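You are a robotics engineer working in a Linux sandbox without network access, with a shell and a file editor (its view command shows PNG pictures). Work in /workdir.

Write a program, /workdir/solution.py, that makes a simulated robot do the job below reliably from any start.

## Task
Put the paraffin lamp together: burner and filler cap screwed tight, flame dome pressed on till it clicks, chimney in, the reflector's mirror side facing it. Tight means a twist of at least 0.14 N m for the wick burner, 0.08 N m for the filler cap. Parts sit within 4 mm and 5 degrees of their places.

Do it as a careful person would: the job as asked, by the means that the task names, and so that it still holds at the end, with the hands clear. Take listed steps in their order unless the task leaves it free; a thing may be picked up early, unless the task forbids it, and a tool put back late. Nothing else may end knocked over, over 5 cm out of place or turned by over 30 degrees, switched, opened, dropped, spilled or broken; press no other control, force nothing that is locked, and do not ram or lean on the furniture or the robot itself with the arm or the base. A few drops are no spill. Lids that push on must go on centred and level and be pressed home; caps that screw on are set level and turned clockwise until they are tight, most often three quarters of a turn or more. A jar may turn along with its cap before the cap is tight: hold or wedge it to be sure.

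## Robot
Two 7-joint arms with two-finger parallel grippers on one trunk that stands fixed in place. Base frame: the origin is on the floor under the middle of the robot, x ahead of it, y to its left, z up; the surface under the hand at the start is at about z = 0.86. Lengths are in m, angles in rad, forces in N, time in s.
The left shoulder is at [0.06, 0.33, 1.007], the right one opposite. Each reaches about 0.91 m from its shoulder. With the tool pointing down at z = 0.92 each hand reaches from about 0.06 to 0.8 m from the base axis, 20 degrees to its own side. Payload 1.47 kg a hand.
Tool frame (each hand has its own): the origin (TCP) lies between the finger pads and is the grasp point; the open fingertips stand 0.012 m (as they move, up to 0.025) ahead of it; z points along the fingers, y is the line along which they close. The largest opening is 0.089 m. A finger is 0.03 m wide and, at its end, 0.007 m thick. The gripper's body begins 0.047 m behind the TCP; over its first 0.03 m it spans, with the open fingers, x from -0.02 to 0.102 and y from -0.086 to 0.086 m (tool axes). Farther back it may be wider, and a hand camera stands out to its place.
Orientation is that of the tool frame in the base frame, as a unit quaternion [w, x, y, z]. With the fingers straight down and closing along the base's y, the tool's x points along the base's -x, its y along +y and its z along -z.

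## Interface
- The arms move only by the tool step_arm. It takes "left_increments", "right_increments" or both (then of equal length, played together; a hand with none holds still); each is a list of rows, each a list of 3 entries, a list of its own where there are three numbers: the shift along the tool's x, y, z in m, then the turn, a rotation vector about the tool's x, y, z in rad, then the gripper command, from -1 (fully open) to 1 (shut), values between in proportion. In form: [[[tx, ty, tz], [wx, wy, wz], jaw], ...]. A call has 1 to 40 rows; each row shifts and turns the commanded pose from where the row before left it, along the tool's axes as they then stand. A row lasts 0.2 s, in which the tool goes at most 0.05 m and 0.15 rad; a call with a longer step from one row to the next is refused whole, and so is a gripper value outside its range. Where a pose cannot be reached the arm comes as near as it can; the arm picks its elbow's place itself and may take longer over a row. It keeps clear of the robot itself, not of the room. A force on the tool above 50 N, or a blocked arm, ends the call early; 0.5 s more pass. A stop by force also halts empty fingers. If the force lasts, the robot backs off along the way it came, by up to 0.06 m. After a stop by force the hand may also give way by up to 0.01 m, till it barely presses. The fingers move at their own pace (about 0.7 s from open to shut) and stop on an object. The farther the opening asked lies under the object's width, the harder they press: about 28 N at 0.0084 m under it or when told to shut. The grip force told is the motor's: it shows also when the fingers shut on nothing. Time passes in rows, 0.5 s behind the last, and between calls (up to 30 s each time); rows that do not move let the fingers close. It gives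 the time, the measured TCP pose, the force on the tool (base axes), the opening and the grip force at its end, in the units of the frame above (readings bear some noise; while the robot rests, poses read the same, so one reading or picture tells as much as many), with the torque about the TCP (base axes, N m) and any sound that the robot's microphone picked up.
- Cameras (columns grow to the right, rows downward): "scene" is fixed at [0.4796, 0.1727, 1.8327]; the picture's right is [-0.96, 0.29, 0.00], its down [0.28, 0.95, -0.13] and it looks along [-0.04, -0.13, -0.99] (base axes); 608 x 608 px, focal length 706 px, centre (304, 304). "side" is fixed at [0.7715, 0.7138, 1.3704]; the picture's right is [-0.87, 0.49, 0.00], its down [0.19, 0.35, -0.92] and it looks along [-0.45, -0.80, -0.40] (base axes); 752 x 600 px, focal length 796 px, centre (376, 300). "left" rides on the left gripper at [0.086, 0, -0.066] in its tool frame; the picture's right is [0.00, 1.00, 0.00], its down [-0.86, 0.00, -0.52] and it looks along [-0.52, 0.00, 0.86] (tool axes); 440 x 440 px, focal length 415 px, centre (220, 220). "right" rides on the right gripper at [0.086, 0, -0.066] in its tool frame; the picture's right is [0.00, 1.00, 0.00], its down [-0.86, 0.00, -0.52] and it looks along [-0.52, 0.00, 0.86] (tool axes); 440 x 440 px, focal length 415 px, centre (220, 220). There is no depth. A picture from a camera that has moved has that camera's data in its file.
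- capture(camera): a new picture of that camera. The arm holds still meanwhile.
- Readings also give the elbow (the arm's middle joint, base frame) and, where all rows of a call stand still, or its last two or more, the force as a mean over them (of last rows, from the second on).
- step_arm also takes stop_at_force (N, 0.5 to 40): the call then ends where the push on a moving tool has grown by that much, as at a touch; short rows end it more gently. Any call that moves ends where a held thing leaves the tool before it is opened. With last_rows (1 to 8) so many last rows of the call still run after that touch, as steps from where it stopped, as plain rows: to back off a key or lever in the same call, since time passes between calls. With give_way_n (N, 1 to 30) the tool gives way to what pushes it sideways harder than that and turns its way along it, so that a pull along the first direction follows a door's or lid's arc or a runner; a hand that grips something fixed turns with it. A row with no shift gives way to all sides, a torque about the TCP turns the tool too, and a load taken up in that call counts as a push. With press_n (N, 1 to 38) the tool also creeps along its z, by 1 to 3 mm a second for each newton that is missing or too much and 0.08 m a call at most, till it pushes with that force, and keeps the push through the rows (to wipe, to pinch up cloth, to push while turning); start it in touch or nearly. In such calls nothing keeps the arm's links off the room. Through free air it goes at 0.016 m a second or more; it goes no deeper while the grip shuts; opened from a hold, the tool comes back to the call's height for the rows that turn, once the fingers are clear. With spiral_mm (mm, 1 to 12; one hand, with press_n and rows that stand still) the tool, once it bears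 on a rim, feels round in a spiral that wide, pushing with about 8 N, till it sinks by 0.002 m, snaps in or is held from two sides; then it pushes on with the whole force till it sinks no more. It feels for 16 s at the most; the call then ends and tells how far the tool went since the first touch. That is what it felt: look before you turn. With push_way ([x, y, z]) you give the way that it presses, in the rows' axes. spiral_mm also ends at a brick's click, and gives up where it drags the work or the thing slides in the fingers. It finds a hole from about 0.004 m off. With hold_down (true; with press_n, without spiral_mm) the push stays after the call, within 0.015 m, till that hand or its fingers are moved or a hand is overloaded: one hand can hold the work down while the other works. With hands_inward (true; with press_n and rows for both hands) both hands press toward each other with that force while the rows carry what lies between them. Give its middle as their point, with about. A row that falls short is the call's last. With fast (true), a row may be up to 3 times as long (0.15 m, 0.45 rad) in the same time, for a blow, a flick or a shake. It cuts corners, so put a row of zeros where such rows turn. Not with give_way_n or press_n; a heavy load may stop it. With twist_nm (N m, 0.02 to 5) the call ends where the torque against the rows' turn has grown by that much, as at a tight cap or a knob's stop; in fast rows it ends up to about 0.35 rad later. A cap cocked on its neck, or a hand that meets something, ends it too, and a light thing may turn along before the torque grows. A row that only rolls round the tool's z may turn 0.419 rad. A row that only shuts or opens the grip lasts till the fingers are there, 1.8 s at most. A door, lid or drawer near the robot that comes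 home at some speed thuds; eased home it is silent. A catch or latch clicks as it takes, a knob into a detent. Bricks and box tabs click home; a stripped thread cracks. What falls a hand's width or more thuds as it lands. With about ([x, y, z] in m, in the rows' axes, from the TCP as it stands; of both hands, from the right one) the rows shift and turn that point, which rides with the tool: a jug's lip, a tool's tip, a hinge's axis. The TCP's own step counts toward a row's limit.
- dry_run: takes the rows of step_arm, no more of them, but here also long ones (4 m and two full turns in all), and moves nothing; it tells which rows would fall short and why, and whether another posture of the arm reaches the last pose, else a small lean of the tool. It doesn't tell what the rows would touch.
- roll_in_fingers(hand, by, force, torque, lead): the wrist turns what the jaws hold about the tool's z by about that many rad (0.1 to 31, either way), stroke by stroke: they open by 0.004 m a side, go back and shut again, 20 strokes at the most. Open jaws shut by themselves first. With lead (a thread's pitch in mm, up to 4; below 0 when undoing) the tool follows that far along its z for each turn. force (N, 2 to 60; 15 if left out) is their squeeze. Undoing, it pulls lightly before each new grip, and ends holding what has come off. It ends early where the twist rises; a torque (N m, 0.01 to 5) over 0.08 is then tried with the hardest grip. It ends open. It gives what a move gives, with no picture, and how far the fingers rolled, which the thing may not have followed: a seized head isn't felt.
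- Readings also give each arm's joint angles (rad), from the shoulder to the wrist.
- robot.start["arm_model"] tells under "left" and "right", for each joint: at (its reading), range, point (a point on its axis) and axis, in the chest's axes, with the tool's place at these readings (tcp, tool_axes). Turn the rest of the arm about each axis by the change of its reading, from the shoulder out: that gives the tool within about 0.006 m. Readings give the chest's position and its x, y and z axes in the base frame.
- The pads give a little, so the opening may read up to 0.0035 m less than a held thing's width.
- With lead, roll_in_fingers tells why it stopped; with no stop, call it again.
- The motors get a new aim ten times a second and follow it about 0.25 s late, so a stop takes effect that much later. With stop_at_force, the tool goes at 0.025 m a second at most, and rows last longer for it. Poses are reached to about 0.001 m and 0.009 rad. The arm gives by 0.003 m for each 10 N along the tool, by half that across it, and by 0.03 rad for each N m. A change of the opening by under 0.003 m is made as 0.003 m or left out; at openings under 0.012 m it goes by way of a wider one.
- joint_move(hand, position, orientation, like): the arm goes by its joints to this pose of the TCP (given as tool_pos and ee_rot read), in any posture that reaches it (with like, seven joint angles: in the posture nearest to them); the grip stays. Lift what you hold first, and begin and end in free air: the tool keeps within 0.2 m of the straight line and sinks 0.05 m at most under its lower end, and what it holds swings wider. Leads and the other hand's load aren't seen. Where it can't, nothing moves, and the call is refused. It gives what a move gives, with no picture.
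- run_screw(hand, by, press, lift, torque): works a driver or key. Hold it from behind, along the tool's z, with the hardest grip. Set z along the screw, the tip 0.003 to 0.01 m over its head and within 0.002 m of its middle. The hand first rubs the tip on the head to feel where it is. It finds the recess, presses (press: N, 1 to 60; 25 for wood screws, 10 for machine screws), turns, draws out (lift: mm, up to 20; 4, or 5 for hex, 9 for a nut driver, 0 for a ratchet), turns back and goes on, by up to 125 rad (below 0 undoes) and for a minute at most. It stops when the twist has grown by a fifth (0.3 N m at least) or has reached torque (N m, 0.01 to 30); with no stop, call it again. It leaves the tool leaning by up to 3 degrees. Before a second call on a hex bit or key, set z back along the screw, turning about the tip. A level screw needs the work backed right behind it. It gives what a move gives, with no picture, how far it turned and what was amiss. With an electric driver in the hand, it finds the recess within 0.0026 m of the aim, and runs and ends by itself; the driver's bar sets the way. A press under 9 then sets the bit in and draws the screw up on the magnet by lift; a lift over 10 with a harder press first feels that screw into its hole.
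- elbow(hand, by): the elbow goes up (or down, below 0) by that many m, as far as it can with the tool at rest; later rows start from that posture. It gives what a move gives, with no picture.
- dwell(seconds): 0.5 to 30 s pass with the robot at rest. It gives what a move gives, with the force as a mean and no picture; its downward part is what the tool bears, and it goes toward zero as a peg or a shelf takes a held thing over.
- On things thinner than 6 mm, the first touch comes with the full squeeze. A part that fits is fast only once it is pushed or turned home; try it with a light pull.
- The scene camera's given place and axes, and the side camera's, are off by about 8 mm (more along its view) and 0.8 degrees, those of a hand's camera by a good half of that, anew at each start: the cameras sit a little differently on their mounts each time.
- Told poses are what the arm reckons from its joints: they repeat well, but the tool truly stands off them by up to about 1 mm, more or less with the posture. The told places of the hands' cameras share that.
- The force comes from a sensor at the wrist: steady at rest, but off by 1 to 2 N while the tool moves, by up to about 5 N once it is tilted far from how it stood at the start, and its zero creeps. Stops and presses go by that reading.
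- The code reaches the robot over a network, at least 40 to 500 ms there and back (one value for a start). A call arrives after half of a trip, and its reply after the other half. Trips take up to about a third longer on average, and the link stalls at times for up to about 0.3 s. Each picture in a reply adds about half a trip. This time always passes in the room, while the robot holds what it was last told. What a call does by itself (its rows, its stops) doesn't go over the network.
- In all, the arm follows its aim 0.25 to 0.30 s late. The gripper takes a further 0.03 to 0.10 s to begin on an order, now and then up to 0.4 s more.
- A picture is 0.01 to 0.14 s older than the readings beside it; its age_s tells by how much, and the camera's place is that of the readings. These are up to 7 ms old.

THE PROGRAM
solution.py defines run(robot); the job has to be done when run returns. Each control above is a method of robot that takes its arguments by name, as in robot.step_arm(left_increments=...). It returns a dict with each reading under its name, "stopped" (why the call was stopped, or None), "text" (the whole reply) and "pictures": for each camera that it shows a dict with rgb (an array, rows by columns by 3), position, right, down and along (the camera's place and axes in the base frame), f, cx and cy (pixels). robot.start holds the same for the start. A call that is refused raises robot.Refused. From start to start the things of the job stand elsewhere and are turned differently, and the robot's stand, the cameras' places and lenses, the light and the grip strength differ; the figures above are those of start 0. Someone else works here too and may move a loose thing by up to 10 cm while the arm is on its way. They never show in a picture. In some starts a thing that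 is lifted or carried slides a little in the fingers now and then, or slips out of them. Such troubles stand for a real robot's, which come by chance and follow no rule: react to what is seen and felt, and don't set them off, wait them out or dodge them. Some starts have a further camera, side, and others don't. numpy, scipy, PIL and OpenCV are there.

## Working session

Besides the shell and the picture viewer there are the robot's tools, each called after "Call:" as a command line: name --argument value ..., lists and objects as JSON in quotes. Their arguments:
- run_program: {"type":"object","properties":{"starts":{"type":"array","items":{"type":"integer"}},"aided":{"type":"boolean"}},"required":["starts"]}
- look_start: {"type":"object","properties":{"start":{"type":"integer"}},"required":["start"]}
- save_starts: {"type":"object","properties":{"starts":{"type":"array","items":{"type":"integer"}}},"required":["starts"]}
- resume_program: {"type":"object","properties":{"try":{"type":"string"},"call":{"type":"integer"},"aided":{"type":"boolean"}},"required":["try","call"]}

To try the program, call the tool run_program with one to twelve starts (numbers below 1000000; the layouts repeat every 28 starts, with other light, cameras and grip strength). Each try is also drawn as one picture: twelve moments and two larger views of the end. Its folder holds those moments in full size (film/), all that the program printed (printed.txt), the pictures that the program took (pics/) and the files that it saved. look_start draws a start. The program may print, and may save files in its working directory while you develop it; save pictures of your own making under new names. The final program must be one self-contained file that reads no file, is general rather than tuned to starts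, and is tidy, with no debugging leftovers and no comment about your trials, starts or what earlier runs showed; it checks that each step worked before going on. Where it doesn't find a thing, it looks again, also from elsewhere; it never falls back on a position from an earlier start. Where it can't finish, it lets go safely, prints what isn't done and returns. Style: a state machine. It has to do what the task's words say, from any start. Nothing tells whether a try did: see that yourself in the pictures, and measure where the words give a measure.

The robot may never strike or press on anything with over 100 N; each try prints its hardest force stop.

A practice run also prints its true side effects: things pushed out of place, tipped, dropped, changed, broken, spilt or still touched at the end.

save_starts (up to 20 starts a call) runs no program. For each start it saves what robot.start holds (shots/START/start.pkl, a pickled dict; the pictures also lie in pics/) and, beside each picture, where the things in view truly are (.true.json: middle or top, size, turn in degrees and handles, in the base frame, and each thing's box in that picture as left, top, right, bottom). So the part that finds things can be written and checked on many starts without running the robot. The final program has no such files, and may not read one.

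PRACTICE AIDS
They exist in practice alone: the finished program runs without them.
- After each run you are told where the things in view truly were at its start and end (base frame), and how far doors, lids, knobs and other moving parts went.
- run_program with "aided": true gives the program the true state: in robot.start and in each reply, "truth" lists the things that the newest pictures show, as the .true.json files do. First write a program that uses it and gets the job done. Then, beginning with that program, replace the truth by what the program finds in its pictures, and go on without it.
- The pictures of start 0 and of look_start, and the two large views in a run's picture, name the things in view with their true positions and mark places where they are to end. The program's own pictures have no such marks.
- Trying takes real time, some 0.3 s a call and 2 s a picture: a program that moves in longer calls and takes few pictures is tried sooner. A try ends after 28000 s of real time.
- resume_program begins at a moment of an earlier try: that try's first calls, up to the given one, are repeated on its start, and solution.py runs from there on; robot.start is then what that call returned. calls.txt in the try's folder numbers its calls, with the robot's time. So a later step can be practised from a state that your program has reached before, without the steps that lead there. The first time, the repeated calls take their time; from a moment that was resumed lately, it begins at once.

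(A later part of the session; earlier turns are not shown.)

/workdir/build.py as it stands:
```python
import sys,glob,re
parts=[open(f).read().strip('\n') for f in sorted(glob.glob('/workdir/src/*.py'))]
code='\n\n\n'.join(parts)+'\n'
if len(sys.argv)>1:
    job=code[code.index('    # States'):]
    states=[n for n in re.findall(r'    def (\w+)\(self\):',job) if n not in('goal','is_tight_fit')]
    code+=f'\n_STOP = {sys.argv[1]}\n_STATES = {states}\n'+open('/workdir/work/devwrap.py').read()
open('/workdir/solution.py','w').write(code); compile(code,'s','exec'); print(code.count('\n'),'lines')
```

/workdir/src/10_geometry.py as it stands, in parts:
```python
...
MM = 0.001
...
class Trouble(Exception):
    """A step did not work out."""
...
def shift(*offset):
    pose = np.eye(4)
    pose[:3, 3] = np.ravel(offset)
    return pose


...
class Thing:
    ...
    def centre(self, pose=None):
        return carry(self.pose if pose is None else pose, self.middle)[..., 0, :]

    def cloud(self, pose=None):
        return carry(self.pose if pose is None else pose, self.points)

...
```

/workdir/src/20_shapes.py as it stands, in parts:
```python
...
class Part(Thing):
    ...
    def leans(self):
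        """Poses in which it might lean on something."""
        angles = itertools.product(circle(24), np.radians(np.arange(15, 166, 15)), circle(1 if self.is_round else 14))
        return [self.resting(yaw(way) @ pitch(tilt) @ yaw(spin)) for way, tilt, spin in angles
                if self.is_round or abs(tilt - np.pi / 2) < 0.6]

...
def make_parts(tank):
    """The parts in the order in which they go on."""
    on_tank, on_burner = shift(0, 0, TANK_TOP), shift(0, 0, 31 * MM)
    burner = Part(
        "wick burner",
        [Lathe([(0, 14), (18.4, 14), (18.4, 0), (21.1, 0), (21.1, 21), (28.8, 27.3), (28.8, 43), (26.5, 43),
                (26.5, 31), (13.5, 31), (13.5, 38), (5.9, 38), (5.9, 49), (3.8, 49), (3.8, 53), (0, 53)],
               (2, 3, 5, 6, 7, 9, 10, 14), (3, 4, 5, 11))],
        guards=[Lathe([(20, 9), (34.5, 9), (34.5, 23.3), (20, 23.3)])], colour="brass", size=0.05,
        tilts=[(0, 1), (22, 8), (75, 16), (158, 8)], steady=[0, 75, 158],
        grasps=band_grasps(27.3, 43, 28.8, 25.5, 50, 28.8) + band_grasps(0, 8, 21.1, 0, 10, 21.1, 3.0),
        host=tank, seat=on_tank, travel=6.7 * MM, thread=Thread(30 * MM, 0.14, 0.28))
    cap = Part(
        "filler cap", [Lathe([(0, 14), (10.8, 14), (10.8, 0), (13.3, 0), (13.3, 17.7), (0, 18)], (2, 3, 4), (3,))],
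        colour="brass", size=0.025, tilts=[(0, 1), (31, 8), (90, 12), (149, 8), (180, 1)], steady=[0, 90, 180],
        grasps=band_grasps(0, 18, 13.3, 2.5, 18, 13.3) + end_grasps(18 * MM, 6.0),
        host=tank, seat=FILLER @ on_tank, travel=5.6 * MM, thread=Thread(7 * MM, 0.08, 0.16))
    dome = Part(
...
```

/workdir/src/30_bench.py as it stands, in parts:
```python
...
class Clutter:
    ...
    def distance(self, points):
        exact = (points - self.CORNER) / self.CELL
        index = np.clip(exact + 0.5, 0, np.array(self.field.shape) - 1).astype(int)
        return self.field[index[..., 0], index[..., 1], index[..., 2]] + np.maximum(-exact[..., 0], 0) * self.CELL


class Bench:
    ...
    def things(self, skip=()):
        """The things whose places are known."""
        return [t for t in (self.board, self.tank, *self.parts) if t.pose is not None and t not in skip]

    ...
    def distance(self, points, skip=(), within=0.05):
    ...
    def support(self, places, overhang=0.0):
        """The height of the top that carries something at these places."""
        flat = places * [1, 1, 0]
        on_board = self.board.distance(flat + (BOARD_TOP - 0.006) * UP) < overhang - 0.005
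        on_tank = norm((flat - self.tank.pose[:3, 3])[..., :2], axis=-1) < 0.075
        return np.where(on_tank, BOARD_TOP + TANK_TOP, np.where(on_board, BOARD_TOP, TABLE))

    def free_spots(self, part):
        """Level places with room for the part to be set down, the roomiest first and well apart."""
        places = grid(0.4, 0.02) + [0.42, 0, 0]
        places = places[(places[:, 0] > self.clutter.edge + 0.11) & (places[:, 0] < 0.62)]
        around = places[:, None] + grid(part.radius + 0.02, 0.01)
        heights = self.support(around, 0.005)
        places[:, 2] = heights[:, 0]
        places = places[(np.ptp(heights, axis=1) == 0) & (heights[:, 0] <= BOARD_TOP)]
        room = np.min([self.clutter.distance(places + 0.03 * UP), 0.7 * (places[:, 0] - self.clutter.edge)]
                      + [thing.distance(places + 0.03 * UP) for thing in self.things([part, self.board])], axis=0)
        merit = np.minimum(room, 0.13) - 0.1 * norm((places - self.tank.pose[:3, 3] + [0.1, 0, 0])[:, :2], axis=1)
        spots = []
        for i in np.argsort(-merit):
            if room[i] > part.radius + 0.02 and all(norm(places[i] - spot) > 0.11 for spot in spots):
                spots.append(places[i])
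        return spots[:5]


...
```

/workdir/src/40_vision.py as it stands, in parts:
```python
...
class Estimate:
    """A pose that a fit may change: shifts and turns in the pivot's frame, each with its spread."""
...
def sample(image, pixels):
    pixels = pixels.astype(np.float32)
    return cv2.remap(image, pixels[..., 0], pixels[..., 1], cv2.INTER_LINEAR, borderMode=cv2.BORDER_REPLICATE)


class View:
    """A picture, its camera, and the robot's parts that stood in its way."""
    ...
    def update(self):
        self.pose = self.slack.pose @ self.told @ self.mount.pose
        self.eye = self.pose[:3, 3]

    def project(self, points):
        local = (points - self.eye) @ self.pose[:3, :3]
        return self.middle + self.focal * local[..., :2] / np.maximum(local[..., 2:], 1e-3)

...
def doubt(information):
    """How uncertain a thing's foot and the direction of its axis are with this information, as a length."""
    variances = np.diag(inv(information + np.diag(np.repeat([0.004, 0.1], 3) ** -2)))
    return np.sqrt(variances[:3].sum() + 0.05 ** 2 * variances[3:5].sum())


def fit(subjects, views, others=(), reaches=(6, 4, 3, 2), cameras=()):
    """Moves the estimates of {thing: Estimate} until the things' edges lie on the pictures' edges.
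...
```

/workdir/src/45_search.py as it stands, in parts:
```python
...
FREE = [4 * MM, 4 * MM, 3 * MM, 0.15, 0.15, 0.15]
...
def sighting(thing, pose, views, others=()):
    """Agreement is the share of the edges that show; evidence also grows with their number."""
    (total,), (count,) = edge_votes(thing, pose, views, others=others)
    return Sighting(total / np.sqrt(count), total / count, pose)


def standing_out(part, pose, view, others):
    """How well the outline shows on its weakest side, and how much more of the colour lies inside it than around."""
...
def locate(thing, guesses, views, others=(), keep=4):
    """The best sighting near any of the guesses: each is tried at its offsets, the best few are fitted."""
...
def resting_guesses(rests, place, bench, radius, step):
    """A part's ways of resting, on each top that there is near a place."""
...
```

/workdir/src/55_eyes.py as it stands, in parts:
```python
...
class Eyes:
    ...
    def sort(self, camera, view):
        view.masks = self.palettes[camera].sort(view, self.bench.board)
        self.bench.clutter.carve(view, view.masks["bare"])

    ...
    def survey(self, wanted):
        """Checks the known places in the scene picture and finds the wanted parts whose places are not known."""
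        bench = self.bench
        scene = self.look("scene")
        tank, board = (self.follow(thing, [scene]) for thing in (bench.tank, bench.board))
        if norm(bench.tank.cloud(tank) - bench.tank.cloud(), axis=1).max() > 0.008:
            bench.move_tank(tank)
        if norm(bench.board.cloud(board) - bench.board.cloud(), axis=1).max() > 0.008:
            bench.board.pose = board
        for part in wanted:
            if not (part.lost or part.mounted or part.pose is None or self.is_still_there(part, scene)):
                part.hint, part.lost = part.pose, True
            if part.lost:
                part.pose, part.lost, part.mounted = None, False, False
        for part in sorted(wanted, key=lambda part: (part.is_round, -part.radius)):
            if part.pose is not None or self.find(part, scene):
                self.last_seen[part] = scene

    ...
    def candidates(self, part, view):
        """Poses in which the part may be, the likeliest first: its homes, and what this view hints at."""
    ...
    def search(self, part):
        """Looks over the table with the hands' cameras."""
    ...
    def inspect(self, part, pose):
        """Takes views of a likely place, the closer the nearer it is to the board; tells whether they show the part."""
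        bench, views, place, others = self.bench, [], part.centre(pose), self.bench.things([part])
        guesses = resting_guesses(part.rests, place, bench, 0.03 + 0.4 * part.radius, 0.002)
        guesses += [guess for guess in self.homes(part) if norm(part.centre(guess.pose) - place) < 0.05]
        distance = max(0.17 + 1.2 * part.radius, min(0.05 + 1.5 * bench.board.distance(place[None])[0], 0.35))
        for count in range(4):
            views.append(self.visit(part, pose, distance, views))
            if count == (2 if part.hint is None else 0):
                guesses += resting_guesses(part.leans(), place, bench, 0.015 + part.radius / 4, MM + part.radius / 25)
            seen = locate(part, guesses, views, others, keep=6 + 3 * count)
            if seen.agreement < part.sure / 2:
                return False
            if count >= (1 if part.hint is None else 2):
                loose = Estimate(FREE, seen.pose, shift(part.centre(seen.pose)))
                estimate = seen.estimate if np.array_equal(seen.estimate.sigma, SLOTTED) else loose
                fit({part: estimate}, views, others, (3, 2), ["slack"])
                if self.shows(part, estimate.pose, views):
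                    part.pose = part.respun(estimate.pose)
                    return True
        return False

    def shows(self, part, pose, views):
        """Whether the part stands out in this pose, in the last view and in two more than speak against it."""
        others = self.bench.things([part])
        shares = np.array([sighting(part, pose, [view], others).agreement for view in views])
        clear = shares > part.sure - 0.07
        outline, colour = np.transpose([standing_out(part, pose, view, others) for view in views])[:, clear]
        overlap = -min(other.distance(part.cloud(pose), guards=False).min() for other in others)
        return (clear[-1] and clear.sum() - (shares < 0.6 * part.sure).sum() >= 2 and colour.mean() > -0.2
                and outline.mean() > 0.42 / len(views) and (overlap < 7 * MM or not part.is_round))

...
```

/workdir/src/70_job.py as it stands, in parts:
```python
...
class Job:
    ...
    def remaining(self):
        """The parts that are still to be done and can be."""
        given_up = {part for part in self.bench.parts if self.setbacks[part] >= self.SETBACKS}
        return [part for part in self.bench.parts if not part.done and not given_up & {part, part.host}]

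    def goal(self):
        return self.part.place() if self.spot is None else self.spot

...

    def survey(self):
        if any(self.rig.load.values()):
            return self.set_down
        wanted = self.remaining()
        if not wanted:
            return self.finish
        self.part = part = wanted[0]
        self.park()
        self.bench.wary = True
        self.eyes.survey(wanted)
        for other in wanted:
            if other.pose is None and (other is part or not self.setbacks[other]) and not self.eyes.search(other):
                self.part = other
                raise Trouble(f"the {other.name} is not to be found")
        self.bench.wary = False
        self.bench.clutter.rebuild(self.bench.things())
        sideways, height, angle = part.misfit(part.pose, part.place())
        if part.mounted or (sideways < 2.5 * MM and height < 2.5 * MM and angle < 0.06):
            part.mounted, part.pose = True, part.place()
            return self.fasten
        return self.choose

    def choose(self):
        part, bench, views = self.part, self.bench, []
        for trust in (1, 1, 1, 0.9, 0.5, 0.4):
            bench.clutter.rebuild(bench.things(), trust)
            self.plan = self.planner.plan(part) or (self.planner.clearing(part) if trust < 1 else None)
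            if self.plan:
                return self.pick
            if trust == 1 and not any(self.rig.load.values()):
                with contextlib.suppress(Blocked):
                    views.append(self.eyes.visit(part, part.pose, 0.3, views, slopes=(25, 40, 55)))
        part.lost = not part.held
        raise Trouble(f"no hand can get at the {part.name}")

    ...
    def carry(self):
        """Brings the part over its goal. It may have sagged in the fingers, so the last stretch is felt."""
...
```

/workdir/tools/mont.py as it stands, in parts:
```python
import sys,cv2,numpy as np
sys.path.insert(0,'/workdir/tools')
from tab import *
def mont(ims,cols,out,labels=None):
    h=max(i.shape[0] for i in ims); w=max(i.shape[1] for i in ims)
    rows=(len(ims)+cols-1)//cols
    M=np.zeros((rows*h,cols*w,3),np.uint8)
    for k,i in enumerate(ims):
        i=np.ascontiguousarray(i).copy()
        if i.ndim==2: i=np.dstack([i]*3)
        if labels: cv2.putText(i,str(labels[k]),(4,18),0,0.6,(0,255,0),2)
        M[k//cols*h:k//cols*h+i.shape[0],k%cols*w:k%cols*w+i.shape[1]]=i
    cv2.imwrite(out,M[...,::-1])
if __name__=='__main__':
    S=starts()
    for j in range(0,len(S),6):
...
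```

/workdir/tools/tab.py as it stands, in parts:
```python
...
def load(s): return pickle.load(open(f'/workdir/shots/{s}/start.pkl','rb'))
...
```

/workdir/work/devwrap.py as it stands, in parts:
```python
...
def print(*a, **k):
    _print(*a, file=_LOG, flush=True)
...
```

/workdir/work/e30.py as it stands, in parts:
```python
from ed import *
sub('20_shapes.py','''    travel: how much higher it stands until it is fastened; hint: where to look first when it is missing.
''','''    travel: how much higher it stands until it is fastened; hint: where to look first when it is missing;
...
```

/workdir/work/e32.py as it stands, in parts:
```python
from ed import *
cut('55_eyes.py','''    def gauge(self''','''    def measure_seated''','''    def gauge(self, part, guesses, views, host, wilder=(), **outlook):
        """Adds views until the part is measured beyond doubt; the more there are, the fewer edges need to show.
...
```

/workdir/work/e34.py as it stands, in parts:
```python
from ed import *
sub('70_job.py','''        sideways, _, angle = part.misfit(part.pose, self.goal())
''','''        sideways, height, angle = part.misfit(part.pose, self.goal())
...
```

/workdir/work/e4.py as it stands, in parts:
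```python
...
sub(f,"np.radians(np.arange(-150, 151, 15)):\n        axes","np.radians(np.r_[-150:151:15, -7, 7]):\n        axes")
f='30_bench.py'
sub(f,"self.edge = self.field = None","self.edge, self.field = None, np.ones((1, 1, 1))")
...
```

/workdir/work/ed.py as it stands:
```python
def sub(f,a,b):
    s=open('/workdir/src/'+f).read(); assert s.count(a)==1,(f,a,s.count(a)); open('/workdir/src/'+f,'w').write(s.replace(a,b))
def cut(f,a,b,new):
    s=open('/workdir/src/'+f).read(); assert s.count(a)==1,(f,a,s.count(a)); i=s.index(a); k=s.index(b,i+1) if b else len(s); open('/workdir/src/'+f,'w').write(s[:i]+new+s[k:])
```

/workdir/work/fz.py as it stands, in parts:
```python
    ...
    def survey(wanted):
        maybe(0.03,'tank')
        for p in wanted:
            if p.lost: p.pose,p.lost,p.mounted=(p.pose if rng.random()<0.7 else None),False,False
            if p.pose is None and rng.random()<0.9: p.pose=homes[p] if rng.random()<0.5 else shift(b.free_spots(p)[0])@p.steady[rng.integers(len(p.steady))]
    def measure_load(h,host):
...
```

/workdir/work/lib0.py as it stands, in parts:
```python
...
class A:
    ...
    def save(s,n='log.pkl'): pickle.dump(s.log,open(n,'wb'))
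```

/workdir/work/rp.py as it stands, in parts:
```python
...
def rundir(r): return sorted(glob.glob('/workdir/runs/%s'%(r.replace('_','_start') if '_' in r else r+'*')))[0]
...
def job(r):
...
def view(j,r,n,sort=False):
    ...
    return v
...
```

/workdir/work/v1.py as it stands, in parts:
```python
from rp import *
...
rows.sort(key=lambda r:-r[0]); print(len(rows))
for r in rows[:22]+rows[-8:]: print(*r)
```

```bash
cd /workdir && python - <<'E'
from PIL import Image, ImageDraw
names='087_right 092_right 097_right 102_right 107_right 110_right 115_right 119_right 239_right 243_right'.split()
W=Image.new('RGB',(330*5,330*2))
for k,n in enumerate(names):
    im=Image.open(f'runs/025_start158/pics/{n}.png').convert('RGB').resize((330,330),Image.LANCZOS); ImageDraw.Draw(im).text((4,4),n,fill=(255,255,0))
    W.paste(im,(330*(k%5),330*(k//5)))
W.save('work/b158.png')
E
sed -i 's/c=p.cloud(t\[.pose.\])/c=carry(t["pose"],p.skin)/; s/rows\[:22\]+rows\[-8:\]/rows[:10]/' work/v1.py; cd work; OMP_NUM_THREADS=1 python v1.py; cat dev.py | head -30
```

```text
530
62.5 015_start9 0847 reflector [0.579 0.021 0.886] 77
18.9 026_start157 0081 flame dome [0.67  0.142 0.869] 166
7.6 020_start107 0932 reflector [0.709 0.168 0.87 ] 94
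7.4 020_start104 1594 chimney [0.666 0.199 0.897] 99
4.1 015_start8 0616 reflector [0.541 0.271 0.877] 92
4.1 015_start9 0101 filler cap [ 0.623 -0.246  0.869] 159
3.7 020_start105 2596 chimney [0.48  0.328 0.884] 94
3.0 020_start103 0493 flame dome [ 0.191 -0.303  0.878] 70
2.9 022_start115 0081 flame dome [ 0.642 -0.227  0.874] 89
2.7 019_start60 0080 flame dome [ 0.708 -0.215  0.878] 28
import sys,pickle,glob,time; sys.path.insert(0,'/workdir/tools')
from mont import *
def src(*pre):
    return ''.join(open(f).read()+'\n\n' for f in sorted(glob.glob('/workdir/src/*.py')) if not pre or f.split('/')[-1][:2] in pre)
def overlay(view,items,c=None,half=None,out=600,others=(),raw=False):
    G=sys.modules['__main__'].__dict__
    uv=[view.project(G['carry'](p,G['visible_edges'](t,p,view,others)[0])) for t,p in items]
    if c is None:
        a=view.project(G['carry'](items[0][1],items[0][0].points)); c=(a.min(0)+a.max(0))/2; half=half or np.ptp(a,axis=0).max()*0.6+5
    sc=out/2/half; A=np.array([[sc,0,-(c[0]-half)*sc],[0,sc,-(c[1]-half)*sc]],float)
    im=cv2.warpAffine(view.rgb,A,(out,out),flags=cv2.INTER_CUBIC)
    if not raw:
        for u in np.vstack(uv)*sc+A[:,2]: cv2.circle(im,tuple(u.round().astype(int)),1,(0,255,255),-1)
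    return im
```

View /workdir/work/b158.png

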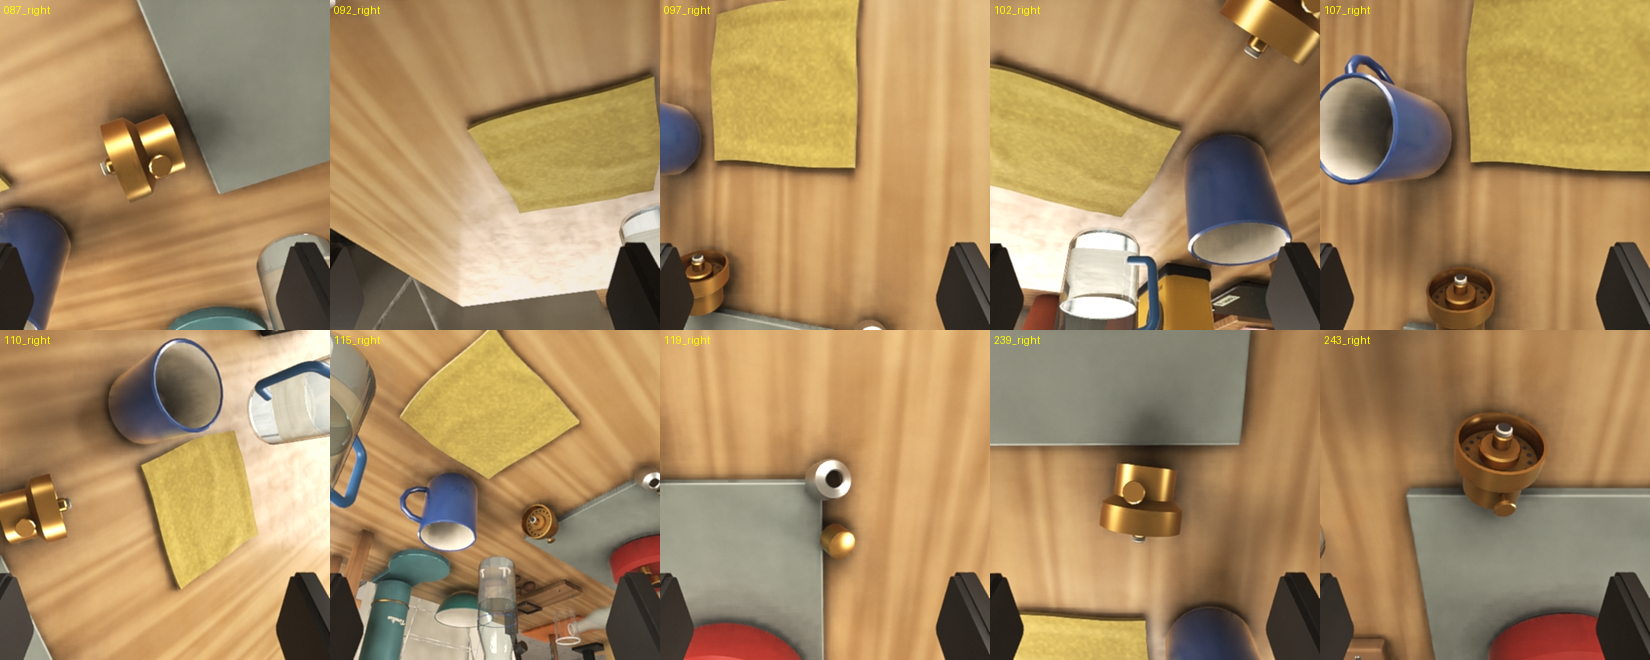

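```bash
cd /workdir/work && sed -n 60,75p ../runs/025_start158/calls.txt | tr '\n' ';'; cat > v2.py <<'E'
from rp import *
import json
from PIL import Image
j=job('026_158'); v0=view(j,'026_158',66); b=j.bench; p=b.parts[0]
def pic(n):
    d=json.load(open(f'/workdir/runs/025_start158/pics/{n}.json')); d['rgb']=np.array(Image.open(f'/workdir/runs/025_start158/pics/{n}.png').convert('RGB'))
    c=n.split('_')[1]; v=View(d,j.eyes.mounts[c]); v.masks=j.eyes.palettes[c].sort(v,b.board); return v
sc=pic('060_scene'); v=pic('087_right'); p.pose=None
true=pickle.load(open(rundir('026_158')+'/state0083.pkl','rb'))['things'][p.name]['pose']
print('true',p.centre(true),true[:3,2],sighting(p,true,[v],b.things([p]))[:2])
for pose in list(j.eyes.candidates(p,sc))[:1]:
    place=p.centre(pose); print('cand',place)
    G=resting_guesses(p.rests,place,b,0.03+0.4*p.radius,0.002)
    for keep in (6,12,24):
        s=locate(p,G,[v],b.things([p]),keep=keep); print(keep,s[:2],p.centre(s.pose),s.pose[:3,2],standing_out(p,s.pose,v,b.things([p])))
E
OMP_NUM_THREADS=1 python v2.py
```

```text
60 139.1 s joint_move;61 141.7 s joint_move;62 142.9 s dwell;63 143.1 s capture;64 151.4 s joint_move;65 153.8 s joint_move;66 157.6 s joint_move;67 159.5 s joint_move;68 160.8 s dwell;69 161.0 s capture;70 166.0 s joint_move;71 167.9 s joint_move;72 169.1 s dwell;73 169.3 s capture;74 174.0 s joint_move;75 176.8 s joint_move;true [ 0.6215 -0.1847  0.8868] [-0.124  -0.9518  0.2807] (np.float64(7.258531295196944), np.float64(0.405764234821749))Traceback (most recent call last):
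  File "/workdir/work/v2.py", line 11, in <module>
    for pose in list(j.eyes.candidates(p,sc))[:1]:
                ~~~~^^^^^^^^^^^^^^^^^^^^^^^^^
  File "<string>", line 1532, in candidates
  File "<string>", line 974, in patches
TypeError: '>' not supported between instances of 'float' and 'NoneType'
```

```bash
cd /workdir/work && sed -i 's/^sc=pic/b.clutter.edge=0.2; sc=pic/' v2.py && OMP_NUM_THREADS=1 python v2.py
```

```text
true [ 0.6215 -0.1847  0.8868] [-0.124  -0.9518  0.2807] (np.float64(7.258531295196944), np.float64(0.405764234821749))
cand [ 0.6268 -0.1656  0.8856]
6 (np.float64(4.205869157763924), np.float64(0.21242847158844452)) [ 0.598  -0.1715  0.8998] [-0.4059 -0.0498 -0.9125] (np.float64(0.030391940098443742), np.float64(0.2947580393522298))
12 (np.float64(8.357770903122978), np.float64(0.4679453336943301)) [ 0.6218 -0.184   0.8884] [-0.1219 -0.9572  0.2627] (np.float64(0.2558994168291344), np.float64(0.6275421266705404))
24 (np.float64(8.357770903122978), np.float64(0.4679453336943301)) [ 0.6218 -0.184   0.8884] [-0.1219 -0.9572  0.2627] (np.float64(0.2558994168291344), np.float64(0.6275421266705404))
```

```bash
cd /workdir/work && python - <<'E'
from ed import *
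sub('20_shapes.py',"(22, 8), (75, 16), (158, 8)]","(22, 8), (75, 24), (158, 8)]")
sub('55_eyes.py',"keep=6 + 3 * count)","keep=10 + 2 * count)")
sub('55_eyes.py','''        """Whether the part stands out in this pose, in the last view and in two more than speak against it."""
''','''        """Whether the part can be in this pose and stands out: in the last view, and in two more than deny it."""
''')
sub('55_eyes.py','''        overlap = -min(other.distance(part.cloud(pose), guards=False).min() for other in others)
''','')
sub('55_eyes.py',"and (overlap < 7 * MM or not part.is_round))","and (self.bench.has_room(part, pose) or not part.is_round))")
sub('30_bench.py','''    def free_spots(self, part):
''','''    def has_room(self, part, pose):
        """Whether the part could be in this pose without being sunk in its support or in another thing."""
        skin = carry(pose, part.skin)
        return ((self.support(skin) - skin[:, 2]).max() < 9 * MM
                and all(thing.distance(part.cloud(pose), guards=False).min() > -7 * MM for thing in self.things([part])))

    def free_spots(self, part):
''')
sub('55_eyes.py',"        for part in sorted(wanted, key=lambda part: (part.is_round, -part.radius)):\n","        for part in wanted:\n")
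sub('55_eyes.py','''        """Checks the known places in the scene picture and finds the wanted parts whose places are not known."""''','''        """Checks the known places in the scene picture, and finds in turn the wanted parts that have none."""''')
sub('70_job.py',"        self.eyes.survey(wanted)\n","        self.eyes.survey(sorted(wanted, key=lambda other: (-self.setbacks[other], other.is_round, -other.radius)))\n")
sub('70_job.py','''                self.part = other
                raise''','''                self.part = other
                self.doubt(other)
                raise''')
sub('70_job.py',"        part.lost = not part.held\n        raise Trouble(f\"no hand","        self.doubt(part)\n        raise Trouble(f\"no hand")
sub('70_job.py','''    def goal(self):
''','''    def doubt(self, part):
        """Has the part looked for anew, and every other time also the parts that it may have been confused with."""
        for other in self.remaining():
            if other is part or (self.setbacks[part] % 2 and abs(other.radius - part.radius) < 0.03):
                other.lost |= not (other.held or other.mounted)

    def goal(self):
''')
E
awk 'length>120 {print FILENAME": "FNR": "length}' ../src/*.py
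OMP_NUM_THREADS=1 python v2.py; cat > v3.py <<'E'
from rp import *
j=job('026_157'); b=j.bench; print([(p.name,round(p.radius,3)) for p in b.parts])
for name,ns in (('flame dome',(72,75)),('filler cap',(78,81))):
    V=[view(j,'026_157',n,True) for n in ns]; p=[p for p in b.parts if p.name==name][0]
    pose=pickle.load(open(rundir('026_157')+'/state0081.pkl','rb'))['things'][name]['pose']
    print(name,j.eyes.shows(p,pose,V),[standing_out(p,pose,v,b.things([p])) for v in V])
    if name=='flame dome':
        G=resting_guesses(p.rests,p.centre(pose),b,0.03+0.4*p.radius,0.002); s=locate(p,G,V,b.things([p]),keep=12); print(s[:2],p.centre(s.pose),s.pose[:3,2])
        for v in V:
            px=v.project(p.cloud(pose)); print({c:round(float(sample(m.astype(np.float32),px[None]).mean()),2) for c,m in v.masks.items()})
E
OMP_NUM_THREADS=1 python v3.py
```

```text
../src/30_bench.py: 81: 121
true [ 0.6215 -0.1847  0.8868] [-0.124  -0.9518  0.2807] (np.float64(7.258531295196944), np.float64(0.405764234821749))
cand [ 0.6268 -0.1656  0.8856]
6 (np.float64(4.7718480010066395), np.float64(0.2550660045932709)) [ 0.6411 -0.1763  0.8892] [0.957  0.0151 0.2897] (np.float64(0.06822185774661355), np.float64(0.25309033970031486))
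12 (np.float64(6.075702366023643), np.float64(0.31085997605572296)) [ 0.6319 -0.1702  0.9033] [0.9057 0.1784 0.3845] (np.float64(0.0373964964021951), np.float64(0.2666196487895853))
24 (np.float64(8.357770903122978), np.float64(0.4679453336943301)) [ 0.6218 -0.184   0.8884] [-0.1219 -0.9572  0.2627] (np.float64(0.2558994168291344), np.float64(0.6275421266705404))
[('wick burner', np.float64(0.039)), ('filler cap', np.float64(0.016)), ('flame dome', np.float64(0.022)), ('chimney', np.float64(0.086)), ('reflector', np.float64(0.079))]
flame dome False [(np.float64(0.1984986397009485), np.float64(0.056823081192705543)), (np.float64(0.2837319509116943), np.float64(0.07646405145773222))]
(np.float64(7.3806257309857095), np.float64(0.4100347628325394)) [0.6725 0.138  0.8744] [ 0.0409 -0.3231 -0.9455]
{'bare': 0.36, 'red': 0.0, 'brass': 0.32, 'pale': 0.12}
{'bare': 0.22, 'red': 0.0, 'brass': 0.39, 'pale': 0.23}
filler cap True [(np.float64(0.6980565622846253), np.float64(0.7607269056032306)), (np.float64(0.5184064944013159), np.float64(0.8517145505097312))]
```

```bash
cd /workdir/work && python - <<'E'
from ed import *
sub('20_shapes.py',"(22, 8), (75, 24), (158, 8)]","(22, 8), (75, 16), (158, 8)]")
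sub('55_eyes.py',"keep=10 + 2 * count)","keep=14)")
sub('30_bench.py','''        skin = carry(pose, part.skin)
        return ((self.support(skin) - skin[:, 2]).max() < 9 * MM
                and all(thing.distance(part.cloud(pose), guards=False).min() > -7 * MM for thing in self.things([part])))
''','''        skin = carry(pose, part.skin)
        overlap = -min(thing.distance(part.cloud(pose), guards=False).min() for thing in self.things([part]))
        return overlap < 7 * MM and (self.support(skin) - skin[:, 2]).max() < 9 * MM
''')
E
cat > v4.py <<'E'
from rp import *
import re,sys
# replay every inspection of small parts: own views (should accept), and each part on the other parts' views (should refuse)
for r in sys.argv[1:]:
    j=job(r); b=j.bench; P={p.name:p for p in b.parts}
    for line in open(rundir(r)+'/log.txt'):
        m=re.search(r'shows (.+?) True (\[.*?\]) at \[(.*?)\]',line)
        if not m or m[1] in('reflector',): continue
        V=[view(j,r,n,True) for n,_ in eval(m[2])]; c=np.array(m[3].split(),float); out=[]
        for name in [m[1]]+([n for n in('wick burner','flame dome','filler cap') if n!=m[1] and not P[n].mounted] if m[1]!='chimney' else []):
            p=P[name]; P[m[1]].pose=None; O=b.things([p])
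            G=resting_guesses(p.rests,c+[.004,-.003,0],b,0.03+0.4*p.radius,0.002)
            if len(V)>2: G+=resting_guesses(p.leans(),c,b,0.015+p.radius/4,MM+p.radius/25)
            s=locate(p,G,V,O,keep=14); e=Estimate(FREE,s.pose,shift(p.centre(s.pose))); fit({p:e},V,O,(3,2),['slack']); ok=j.eyes.shows(p,e.pose,V)
            d=norm(p.centre(e.pose)-c)*1000
            if bool(ok)!=(name==m[1]) or (ok and d>2): print('  !!',r,m[1],m[2],'as',name,ok,'%.2f'%s.agreement,'%.1f mm'%d,np.round([standing_out(p,e.pose,v,O) for v in V],2).tolist(),flush=True)
            for v in V: v.slack.change[:]=0; v.update()
    print(r,'done',flush=True)
E
export OMP_NUM_THREADS=1; (timeout 560 python v4.py 023_115 023_116 023_122 023_123 023_127 023_128 022_117 022_118 022_119 022_120 026_157 > v4a.txt 2>&1 &) ; timeout 560 python v4.py 023_129 023_130 023_131 023_132 023_133 023_134 022_121 022_124 022_125 022_126 026_158 > v4b.txt 2>&1; sleep 5; cat v4a.txt v4b.txt
```

```text
023_115 done
023_116 done
  !! 023_122 flame dome [(80, 0.81), (83, 0.73)] as filler cap True 0.62 8.8 mm [[0.9, 0.0], [0.34, 0.0]]
023_122 done
023_123 done
023_127 done
023_128 done
022_117 done
022_118 done
022_119 done
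022_120 done
  !! 026_157 flame dome [(72, 0.46), (75, 0.46)] as flame dome False 0.44 1.1 mm [[0.1, -0.0], [0.28, 0.05]]
  !! 026_157 flame dome [(72, 0.46), (75, 0.46)] as filler cap True 0.74 11.0 mm [[0.67, 0.85], [0.71, 0.79]]
026_157 done
023_129 done
023_130 done
023_131 done
023_132 done
023_133 done
023_134 done
022_121 done
  !! 022_124 wick burner [(67, 0.72), (71, 0.73)] as filler cap True 0.44 8.1 mm [[0.35, -0.0], [0.09, 0.15]]
022_124 done
022_125 done
022_126 done
026_158 done
```

```bash
cd /workdir/work && python - <<'E'
from ed import *
sub('70_job.py',"key=lambda other: (-self.setbacks[other], other.is_round, -other.radius)))","key=lambda other: (self.setbacks[other] < 2, other.is_round, -other.radius)))")
sub('70_job.py','''    def survey(self):
''','''    def survey(self):
        """Finds the loose parts: first any that keep causing trouble, then the large ones before the small."""
''')
E
sed -i 's/shift(b.free_spots(p)\[0\])/shift((b.free_spots(p)+[np.array([.35,0,.86])])[0])/' fz.py; sed -n 1,60p fz.py | cut -c1-170 | grep -n "survey\|argv" ; OMP_NUM_THREADS=1 timeout 240 python fz.py 5 > fz2.txt 2>&1; grep -c END fz2.txt; grep -A12 Traceback fz2.txt | head -30; cd .. && awk 'length>120 {print FILENAME": "FNR": "length}' src/*.py; python build.py "{}"
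```

```text
3:seed=int(sys.argv[1]); rng=np.random.default_rng(seed)
37:    def survey(wanted):
46:    e.survey=survey; e.search=lambda p:False; e.confirm=lambda p,h:None if rng.random()<0.1 else STILL; e.measure_load=measure_load
48:    j.calibrate=j.survey; trace=[]
49:    for name in 'survey choose pick hold_aside carry align lower release fasten screw press check recover set_down let_go finish'.split():
4
2246 lines
```

Call:
run_program --starts '[157,159,160,161,162,163,164,165,166,167,168,169]'

```text
start 157: the program ran to its end; ended at 916 s after 431 calls; force stops 0; side effects: none; picture: runs/027_start157/film.png
truly, at the start (base frame, m): lamp chimney middle [0.565, 0.277, 0.954], turned -177.0 degrees; lamp reflector middle [0.645, 0.28, 0.95], turned -90.0 degrees; filler cap middle [0.671, 0.142, 0.881], turned 76.0 degrees; wick burner middle [0.542, -0.09, 0.898], turned 68.0 degrees; flame dome middle [0.709, 0.059, 0.881], turned -170.0 degrees; lamp tank middle [0.547, 0.125, 0.913], turned -90.0 degrees; lamp board middle [0.572, 0.125, 0.88], turned -90.0 degrees; wiping cloth middle [0.543, -0.333, 0.863], its own corners [[0.465, -0.249, 0.866], [0.46, -0.406, 0.863], [0.617, -0.413, 0.865], [0.622, -0.256, 0.863]], 100% lying open; mug middle [0.686, -0.297, 0.906], turned -70.0 degrees
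truly, at the end (base frame, m): lamp chimney middle [0.548, 0.124, 1.04], turned -179.0 degrees; lamp reflector middle [0.603, 0.123, 1.004], turned -90.0 degrees; filler cap middle [0.548, 0.066, 0.936], turned -62.0 degrees; wick burner middle [0.551, 0.123, 0.954], turned 81.0 degrees; flame dome middle [0.548, 0.124, 0.973], turned 176.0 degrees
truly, parts that move: nut cracker lever turns from -75 (shut) to 4 (open) degrees: -75 at the start, -75 to -75 on the way, -75 at the end; pressing cup slides from 0 (shut) to 82 (open) mm: -0 at the start, -0 to -0 on the way, -0 at the end; soda maker head turns from 0 (shut) to 80 (open) degrees: 80 at the start, 80 to 80 on the way, 80 at the end
Setback: the reflector has been moved.
The lamp is together.

start 159: the program ran to its end; ended at 921 s after 442 calls; force stops 0; side effects: none; picture: runs/027_start159/film.png
truly, at the start (base frame, m): lamp chimney middle [0.531, 0.169, 0.954], turned 6.0 degrees; lamp reflector middle [0.645, 0.13, 0.95], turned -90.0 degrees; filler cap middle [0.592, -0.258, 0.875], turned -104.0 degrees; wick burner middle [0.717, -0.139, 0.892], turned 6.0 degrees; flame dome middle [0.684, -0.205, 0.887], turned -78.0 degrees; lamp tank middle [0.547, -0.025, 0.913], turned -90.0 degrees; lamp board middle [0.572, -0.025, 0.88], turned -90.0 degrees
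truly, at the end (base frame, m): lamp chimney middle [0.549, -0.025, 1.04], turned -45.0 degrees; lamp reflector middle [0.604, -0.026, 1.004], turned -91.0 degrees; filler cap middle [0.548, -0.082, 0.936], turned 48.0 degrees; wick burner middle [0.55, -0.027, 0.954], turned 35.0 degrees; flame dome middle [0.549, -0.024, 0.973], turned 53.0 degrees
truly, parts that move: nut cracker lever turns from -75 (shut) to 4 (open) degrees: -75 at the start, -75 to -75 on the way, -75 at the end; pressing cup slides from 0 (shut) to 82 (open) mm: -0 at the start, -0 to -0 on the way, -0 at the end
The lamp is together.

start 160: the program ran to its end; ended at 1229 s after 504 calls; force stops 0; side effects: none; picture: runs/027_start160/film.png
truly, at the start (base frame, m): lamp chimney middle [0.618, 0.204, 0.954], turned 105.0 degrees; lamp reflector middle [0.695, 0.23, 0.95], turned -90.0 degrees; filler cap middle [0.489, -0.05, 0.875], turned -103.0 degrees; wick burner middle [0.624, -0.168, 0.886], turned -97.0 degrees; flame dome middle [0.697, -0.108, 0.887], turned -113.0 degrees; lamp tank middle [0.597, 0.075, 0.913], turned -90.0 degrees; lamp board middle [0.622, 0.075, 0.88], turned -90.0 degrees; middle table drawer middle [0.45, 0.0, 0.753], slid to 0.0 (shut 0.0, open 0.312)
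truly, at the end (base frame, m): lamp chimney middle [0.575, 0.114, 1.04], turned 141.0 degrees; lamp reflector middle [0.63, 0.121, 1.004], turned -82.0 degrees; filler cap middle [0.583, 0.056, 0.936], turned 174.0 degrees; wick burner middle [0.573, 0.112, 0.954], turned -45.0 degrees; flame dome middle [0.575, 0.114, 0.973], turned -141.0 degrees
truly, parts that move: middle table drawer slides from 0 (shut) to 312 (open) mm: 0 at the start, 0 to 0 on the way, 0 at the end; nut cracker lever turns from -75 (shut) to 4 (open) degrees: -75 at the start, -75 to -75 on the way, -75 at the end; filter tap turns from 0 (shut) to 90 (open) degrees: 0 at the start, 0 to 0 on the way, 0 at the end; soda maker head turns from 0 (shut) to 80 (open) degrees: 80 at the start, 80 to 80 on the way, 80 at the end
Setback: the reflector cannot be set down as it is held.
The lamp is together.

start 161: the program ran to its end; ended at 993 s after 469 calls; force stops 0; side effects: none; picture: runs/027_start161/film.png
truly, at the start (base frame, m): lamp chimney middle [0.627, 0.344, 0.887], turned -175.0 degrees; lamp reflector middle [0.695, 0.13, 0.95], turned -90.0 degrees; filler cap middle [0.524, -0.269, 0.869], turned -128.0 degrees; wick burner middle [0.723, -0.279, 0.886], turned -16.0 degrees; flame dome middle [0.571, -0.305, 0.875], turned 116.0 degrees; lamp tank middle [0.597, -0.025, 0.913], turned -90.0 degrees; lamp board middle [0.622, -0.025, 0.88], turned -90.0 degrees
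truly, at the end (base frame, m): lamp chimney middle [0.598, -0.025, 1.04], turned 75.0 degrees; lamp reflector middle [0.653, -0.026, 1.004], turned -91.0 degrees; filler cap middle [0.597, -0.084, 0.936], turned -92.0 degrees; wick burner middle [0.597, -0.028, 0.954], turned -21.0 degrees; flame dome middle [0.598, -0.026, 0.973], turned 180.0 degrees
truly, parts that move: nut cracker lever turns from -75 (shut) to 4 (open) degrees: -75 at the start, -75 to -75 on the way, -75 at the end; pressing cup slides from 0 (shut) to 82 (open) mm: -0 at the start, -0 to -0 on the way, -0 at the end; filter tap turns from 0 (shut) to 90 (open) degrees: 0 at the start, 0 to 0 on the way, 0 at the end; soda maker head turns from 0 (shut) to 80 (open) degrees: 80 at the start, 80 to 80 on the way, 80 at the end
The lamp is together.

start 162: the program ran to its end; ended at 890 s after 412 calls; force stops 0; side effects: none; picture: runs/027_start162/film.png
truly, at the start (base frame, m): lamp chimney middle [0.513, 0.318, 0.887], turned -4.0 degrees; lamp reflector middle [0.695, 0.13, 0.95], turned -90.0 degrees; filler cap middle [0.578, 0.084, 0.881], turned 167.0 degrees; wick burner middle [0.515, -0.213, 0.898], turned 40.0 degrees; flame dome middle [0.605, -0.23, 0.887], turned 70.0 degrees; lamp tank middle [0.597, -0.025, 0.913], turned -90.0 degrees; lamp board middle [0.622, -0.025, 0.88], turned -90.0 degrees
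truly, at the end (base frame, m): lamp chimney middle [0.598, -0.025, 1.04], turned -18.0 degrees; lamp reflector middle [0.653, -0.026, 1.004], turned -91.0 degrees; filler cap middle [0.598, -0.083, 0.936], turned 169.0 degrees; wick burner middle [0.598, -0.028, 0.954], turned -10.0 degrees; flame dome middle [0.598, -0.025, 0.973], turned 160.0 degrees
truly, parts that move: middle table drawer slides from 0 (shut) to 312 (open) mm: 0 at the start, 0 to 0 on the way, 0 at the end; nut cracker lever turns from -75 (shut) to 4 (open) degrees: -75 at the start, -75 to -75 on the way, -75 at the end; pressing cup slides from 0 (shut) to 82 (open) mm: -0 at the start, -0 to -0 on the way, -0 at the end; filter tap turns from 0 (shut) to 90 (open) degrees: 0 at the start, 0 to 0 on the way, 0 at the end; soda maker head turns from 0 (shut) to 80 (open) degrees: 80 at the start, 80 to 80 on the way, 80 at the end
The lamp is together.

start 163: the program ran to its end; ended at 888 s after 424 calls; force stops 0; side effects: none; picture: runs/027_start163/film.png
truly, at the start (base frame, m): lamp chimney middle [0.5, 0.234, 0.954], turned 81.0 degrees; lamp reflector middle [0.645, 0.18, 0.95], turned -90.0 degrees; filler cap middle [0.587, 0.156, 0.881], turned -8.0 degrees; wick burner middle [0.646, -0.129, 0.898], turned 52.0 degrees; flame dome middle [0.69, 0.065, 0.887], turned 94.0 degrees; lamp tank middle [0.547, 0.025, 0.913], turned -90.0 degrees; lamp board middle [0.572, 0.025, 0.88], turned -90.0 degrees
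truly, at the end (base frame, m): lamp chimney middle [0.549, 0.024, 1.04], turned 72.0 degrees; lamp reflector middle [0.603, 0.024, 1.004], turned -91.0 degrees; filler cap middle [0.548, -0.034, 0.936], turned -151.0 degrees; wick burner middle [0.551, 0.025, 0.954], turned 100.0 degrees; flame dome middle [0.548, 0.024, 0.973], turned 106.0 degrees
truly, parts that move: nut cracker lever turns from -75 (shut) to 4 (open) degrees: -75 at the start, -75 to -75 on the way, -75 at the end; soda maker head turns from 0 (shut) to 80 (open) degrees: 80 at the start, 80 to 80 on the way, 80 at the end
The lamp is together.

start 164: the program ran to its end; ended at 937 s after 456 calls; force stops 0; side effects: none; picture: runs/027_start164/film.png
truly, at the start (base frame, m): lamp chimney middle [0.311, 0.132, 0.886], turned -96.0 degrees; lamp reflector middle [0.645, 0.13, 0.95], turned -90.0 degrees; filler cap middle [0.65, -0.22, 0.881], turned -96.0 degrees; wick burner middle [0.551, 0.149, 0.898], turned -119.0 degrees; flame dome middle [0.558, -0.222, 0.887], turned -117.0 degrees; lamp tank middle [0.547, -0.025, 0.913], turned -90.0 degrees; lamp board middle [0.572, -0.025, 0.88], turned -90.0 degrees
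truly, at the end (base frame, m): lamp chimney middle [0.547, -0.024, 1.04], turned 89.0 degrees; lamp reflector middle [0.603, -0.026, 1.004], turned -91.0 degrees; filler cap middle [0.547, -0.083, 0.936], turned -122.0 degrees; wick burner middle [0.548, -0.027, 0.954], turned 18.0 degrees; flame dome middle [0.548, -0.025, 0.973], turned -148.0 degrees
truly, parts that move: middle table drawer slides from 0 (shut) to 312 (open) mm: 0 at the start, 0 to 0 on the way, 0 at the end; nut cracker lever turns from -75 (shut) to 4 (open) degrees: -75 at the start, -75 to -75 on the way, -75 at the end; filter tap turns from 0 (shut) to 90 (open) degrees: 0 at the start, 0 to 0 on the way, 0 at the end; soda maker head turns from 0 (shut) to 80 (open) degrees: 80 at the start, 80 to 80 on the way, 80 at the end; pressing cup slides from 0 (shut) to 82 (open) mm: -0 at the start, -0 to -0 on the way, -0 at the end; right table drawer slides from 0 (shut) to 312 (open) mm: 0 at the start, 0 to 0 on the way, 0 at the end
Setback: the chimney slipped out.
The lamp is together.

start 165: the program ran to its end; ended at 10902 s after 1909 calls; force stops 0; side effects: none; picture: runs/027_start165/film.png
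truly, at the start (base frame, m): lamp chimney middle [0.479, 0.115, 0.954], turned 87.0 degrees; lamp reflector middle [0.595, 0.13, 0.95], turned -90.0 degrees; filler cap middle [0.594, -0.259, 0.875], turned 29.0 degrees; wick burner middle [0.378, -0.224, 0.892], turned 101.0 degrees; flame dome middle [0.622, -0.025, 0.887], turned 108.0 degrees; lamp tank middle [0.497, -0.025, 0.913], turned -90.0 degrees; lamp board middle [0.522, -0.025, 0.88], turned -90.0 degrees
truly, at the end (base frame, m): lamp chimney middle [0.499, -0.024, 1.04], turned 73.0 degrees; lamp reflector middle [0.579, -0.017, 0.983], turned -84.0 degrees; filler cap middle [0.497, -0.083, 0.936], turned 22.0 degrees; wick burner middle [0.501, -0.024, 0.954], turned 103.0 degrees; flame dome middle [0.498, -0.025, 0.973], turned 137.0 degrees
truly, parts that move: nut cracker lever turns from -75 (shut) to 4 (open) degrees: -75 at the start, -75 to -75 on the way, -75 at the end; left table drawer slides from 0 (shut) to 312 (open) mm: 0 at the start, 0 to 0 on the way, 0 at the end; pressing cup slides from 0 (shut) to 82 (open) mm: -0 at the start, -0 to -0 on the way, -0 at the end; filter tap turns from 0 (shut) to 90 (open) degrees: 0 at the start, 0 to 0 on the way, 0 at the end; soda maker head turns from 0 (shut) to 80 (open) degrees: 80 at the start, 80 to 80 on the way, 80 at the end; gas button slides from 0 (shut) to 5 (open) mm: -0 at the start, -0 to -0 on the way, -0 at the end; citrus press lever turns from 0 (shut) to 100 (open) degrees: -0 at the start, -0 to -0 on the way, -0 at the end; grind screw turns from 0 (shut) to 60 (open) degrees: 0 at the start, 0 to 0 on the way, 0 at the end
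Setback: the filler cap has been moved.
Setback: the reflector slipped out.
Setback: the reflector is not to be found.
Setback: the reflector is not to be found.
Setback: the reflector is not to be found.
Setback: the reflector is not to be found.
Setback: the reflector is not to be found.
Setback: the reflector is not to be found.
Setback: the reflector is not to be found.
Setback: the reflector is not to be found.
Not done: reflector.

start 166: the program ran to its end; ended at 1117 s after 508 calls; force stops 0; side effects: none; picture: runs/027_start166/film.png
truly, at the start (base frame, m): lamp chimney middle [0.508, 0.289, 0.886], turned 178.0 degrees; lamp reflector middle [0.645, 0.08, 0.95], turned -90.0 degrees; filler cap middle [0.705, -0.107, 0.875], turned 155.0 degrees; wick burner middle [0.493, -0.267, 0.898], turned -103.0 degrees; flame dome middle [0.663, -0.257, 0.887], turned -89.0 degrees; lamp tank middle [0.547, -0.075, 0.913], turned -90.0 degrees; lamp board middle [0.572, -0.075, 0.88], turned -90.0 degrees
truly, at the end (base frame, m): lamp chimney middle [0.548, -0.075, 1.04], turned 134.0 degrees; lamp reflector middle [0.604, -0.077, 1.004], turned -91.0 degrees; filler cap middle [0.547, -0.133, 0.936], turned -161.0 degrees; wick burner middle [0.547, -0.073, 0.954], turned -140.0 degrees; flame dome middle [0.548, -0.075, 0.973], turned -17.0 degrees
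truly, parts that move: nut cracker lever turns from -75 (shut) to 4 (open) degrees: -75 at the start, -75 to -75 on the way, -75 at the end; filter tap turns from 0 (shut) to 90 (open) degrees: 0 at the start, 0 to 0 on the way, 0 at the end
Setback: the flame dome has been moved.
Setback: the chimney slipped out.
The lamp is together.

start 167: the program ran to its end; ended at 1632 s after 723 calls; force stops 0; side effects: none; picture: runs/027_start167/film.png
truly, at the start (base frame, m): lamp chimney middle [0.529, 0.109, 0.954], turned -166.0 degrees; lamp reflector middle [0.645, 0.13, 0.95], turned -90.0 degrees; filler cap middle [0.685, 0.112, 0.881], turned 66.0 degrees; wick burner middle [0.531, -0.215, 0.898], turned -15.0 degrees; flame dome middle [0.691, -0.225, 0.887], turned -57.0 degrees; lamp tank middle [0.547, -0.025, 0.913], turned -90.0 degrees; coffee caddy middle [0.615, 0.52, 0.903], turned -90.0 degrees; lamp board middle [0.572, -0.025, 0.88], turned -90.0 degrees
truly, at the end (base frame, m): lamp chimney middle [0.547, -0.024, 1.04], turned 115.0 degrees; lamp reflector middle [0.602, -0.025, 1.004], turned -91.0 degrees; filler cap middle [0.546, -0.083, 0.937], turned -153.0 degrees; wick burner middle [0.545, -0.026, 0.954], turned -57.0 degrees; flame dome middle [0.547, -0.025, 0.973], turned -12.0 degrees
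truly, parts that move: nut cracker lever turns from -75 (shut) to 4 (open) degrees: -75 at the start, -75 to -75 on the way, -75 at the end; grind screw turns from 0 (shut) to 60 (open) degrees: 0 at the start, 0 to 0 on the way, 0 at the end; pressing cup slides from 0 (shut) to 82 (open) mm: -0 at the start, -0 to -0 on the way, -0 at the end
Setback: the filler cap is not to be found.
The lamp is together.

start 168: the program ran to its end; ended at 999 s after 440 calls; force stops 0; side effects: none; picture: runs/027_start168/film.png
truly, at the start (base frame, m): lamp chimney middle [0.474, 0.283, 0.954], turned -158.0 degrees; lamp reflector middle [0.595, 0.23, 0.95], turned -90.0 degrees; filler cap middle [0.689, -0.075, 0.869], turned -75.0 degrees; wick burner middle [0.505, -0.113, 0.898], turned 146.0 degrees; flame dome middle [0.433, -0.164, 0.88], turned -8.0 degrees; lamp tank middle [0.497, 0.075, 0.913], turned -90.0 degrees; coffee caddy middle [0.565, 0.62, 0.903], turned -90.0 degrees; lamp board middle [0.522, 0.075, 0.88], turned -90.0 degrees; wiping cloth middle [0.493, -0.383, 0.863], its own corners [[0.415, -0.299, 0.866], [0.41, -0.456, 0.863], [0.567, -0.464, 0.865], [0.572, -0.306, 0.863]], 100% lying open; mug middle [0.636, -0.347, 0.906], turned -70.0 degrees
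truly, at the end (base frame, m): lamp chimney middle [0.499, 0.073, 1.04], turned -175.0 degrees; lamp reflector middle [0.554, 0.073, 1.004], turned -90.0 degrees; filler cap middle [0.498, 0.015, 0.936], turned 161.0 degrees; wick burner middle [0.497, 0.075, 0.954], turned -154.0 degrees; flame dome middle [0.498, 0.073, 0.973], turned 150.0 degrees
truly, parts that move: filter tap turns from 0 (shut) to 90 (open) degrees: 0 at the start, 0 to 0 on the way, 0 at the end; nut cracker lever turns from -75 (shut) to 4 (open) degrees: -75 at the start, -75 to -75 on the way, -75 at the end
The lamp is together.

start 169: the program ran to its end; ended at 866 s after 421 calls; force stops 0; side effects: none; picture: runs/027_start169/film.png
truly, at the start (base frame, m): lamp chimney middle [0.618, 0.151, 0.954], turned -76.0 degrees; lamp reflector middle [0.695, 0.13, 0.95], turned -90.0 degrees; filler cap middle [0.71, -0.059, 0.881], turned -38.0 degrees; wick burner middle [0.528, -0.241, 0.898], turned -13.0 degrees; flame dome middle [0.599, -0.207, 0.887], turned -19.0 degrees; lamp tank middle [0.597, -0.025, 0.913], turned -90.0 degrees; lamp board middle [0.622, -0.025, 0.88], turned -90.0 degrees
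truly, at the end (base frame, m): lamp chimney middle [0.599, -0.025, 1.04], turned -152.0 degrees; lamp reflector middle [0.653, -0.026, 1.004], turned -91.0 degrees; filler cap middle [0.598, -0.083, 0.936], turned -98.0 degrees; wick burner middle [0.596, -0.025, 0.954], turned -77.0 degrees; flame dome middle [0.598, -0.025, 0.973], turned 73.0 degrees
truly, parts that move: nut cracker lever turns from -75 (shut) to 4 (open) degrees: -75 at the start, -75 to -75 on the way, -75 at the end; pressing cup slides from 0 (shut) to 82 (open) mm: -0 at the start, -0 to -0 on the way, -0 at the end
The lamp is together.
```

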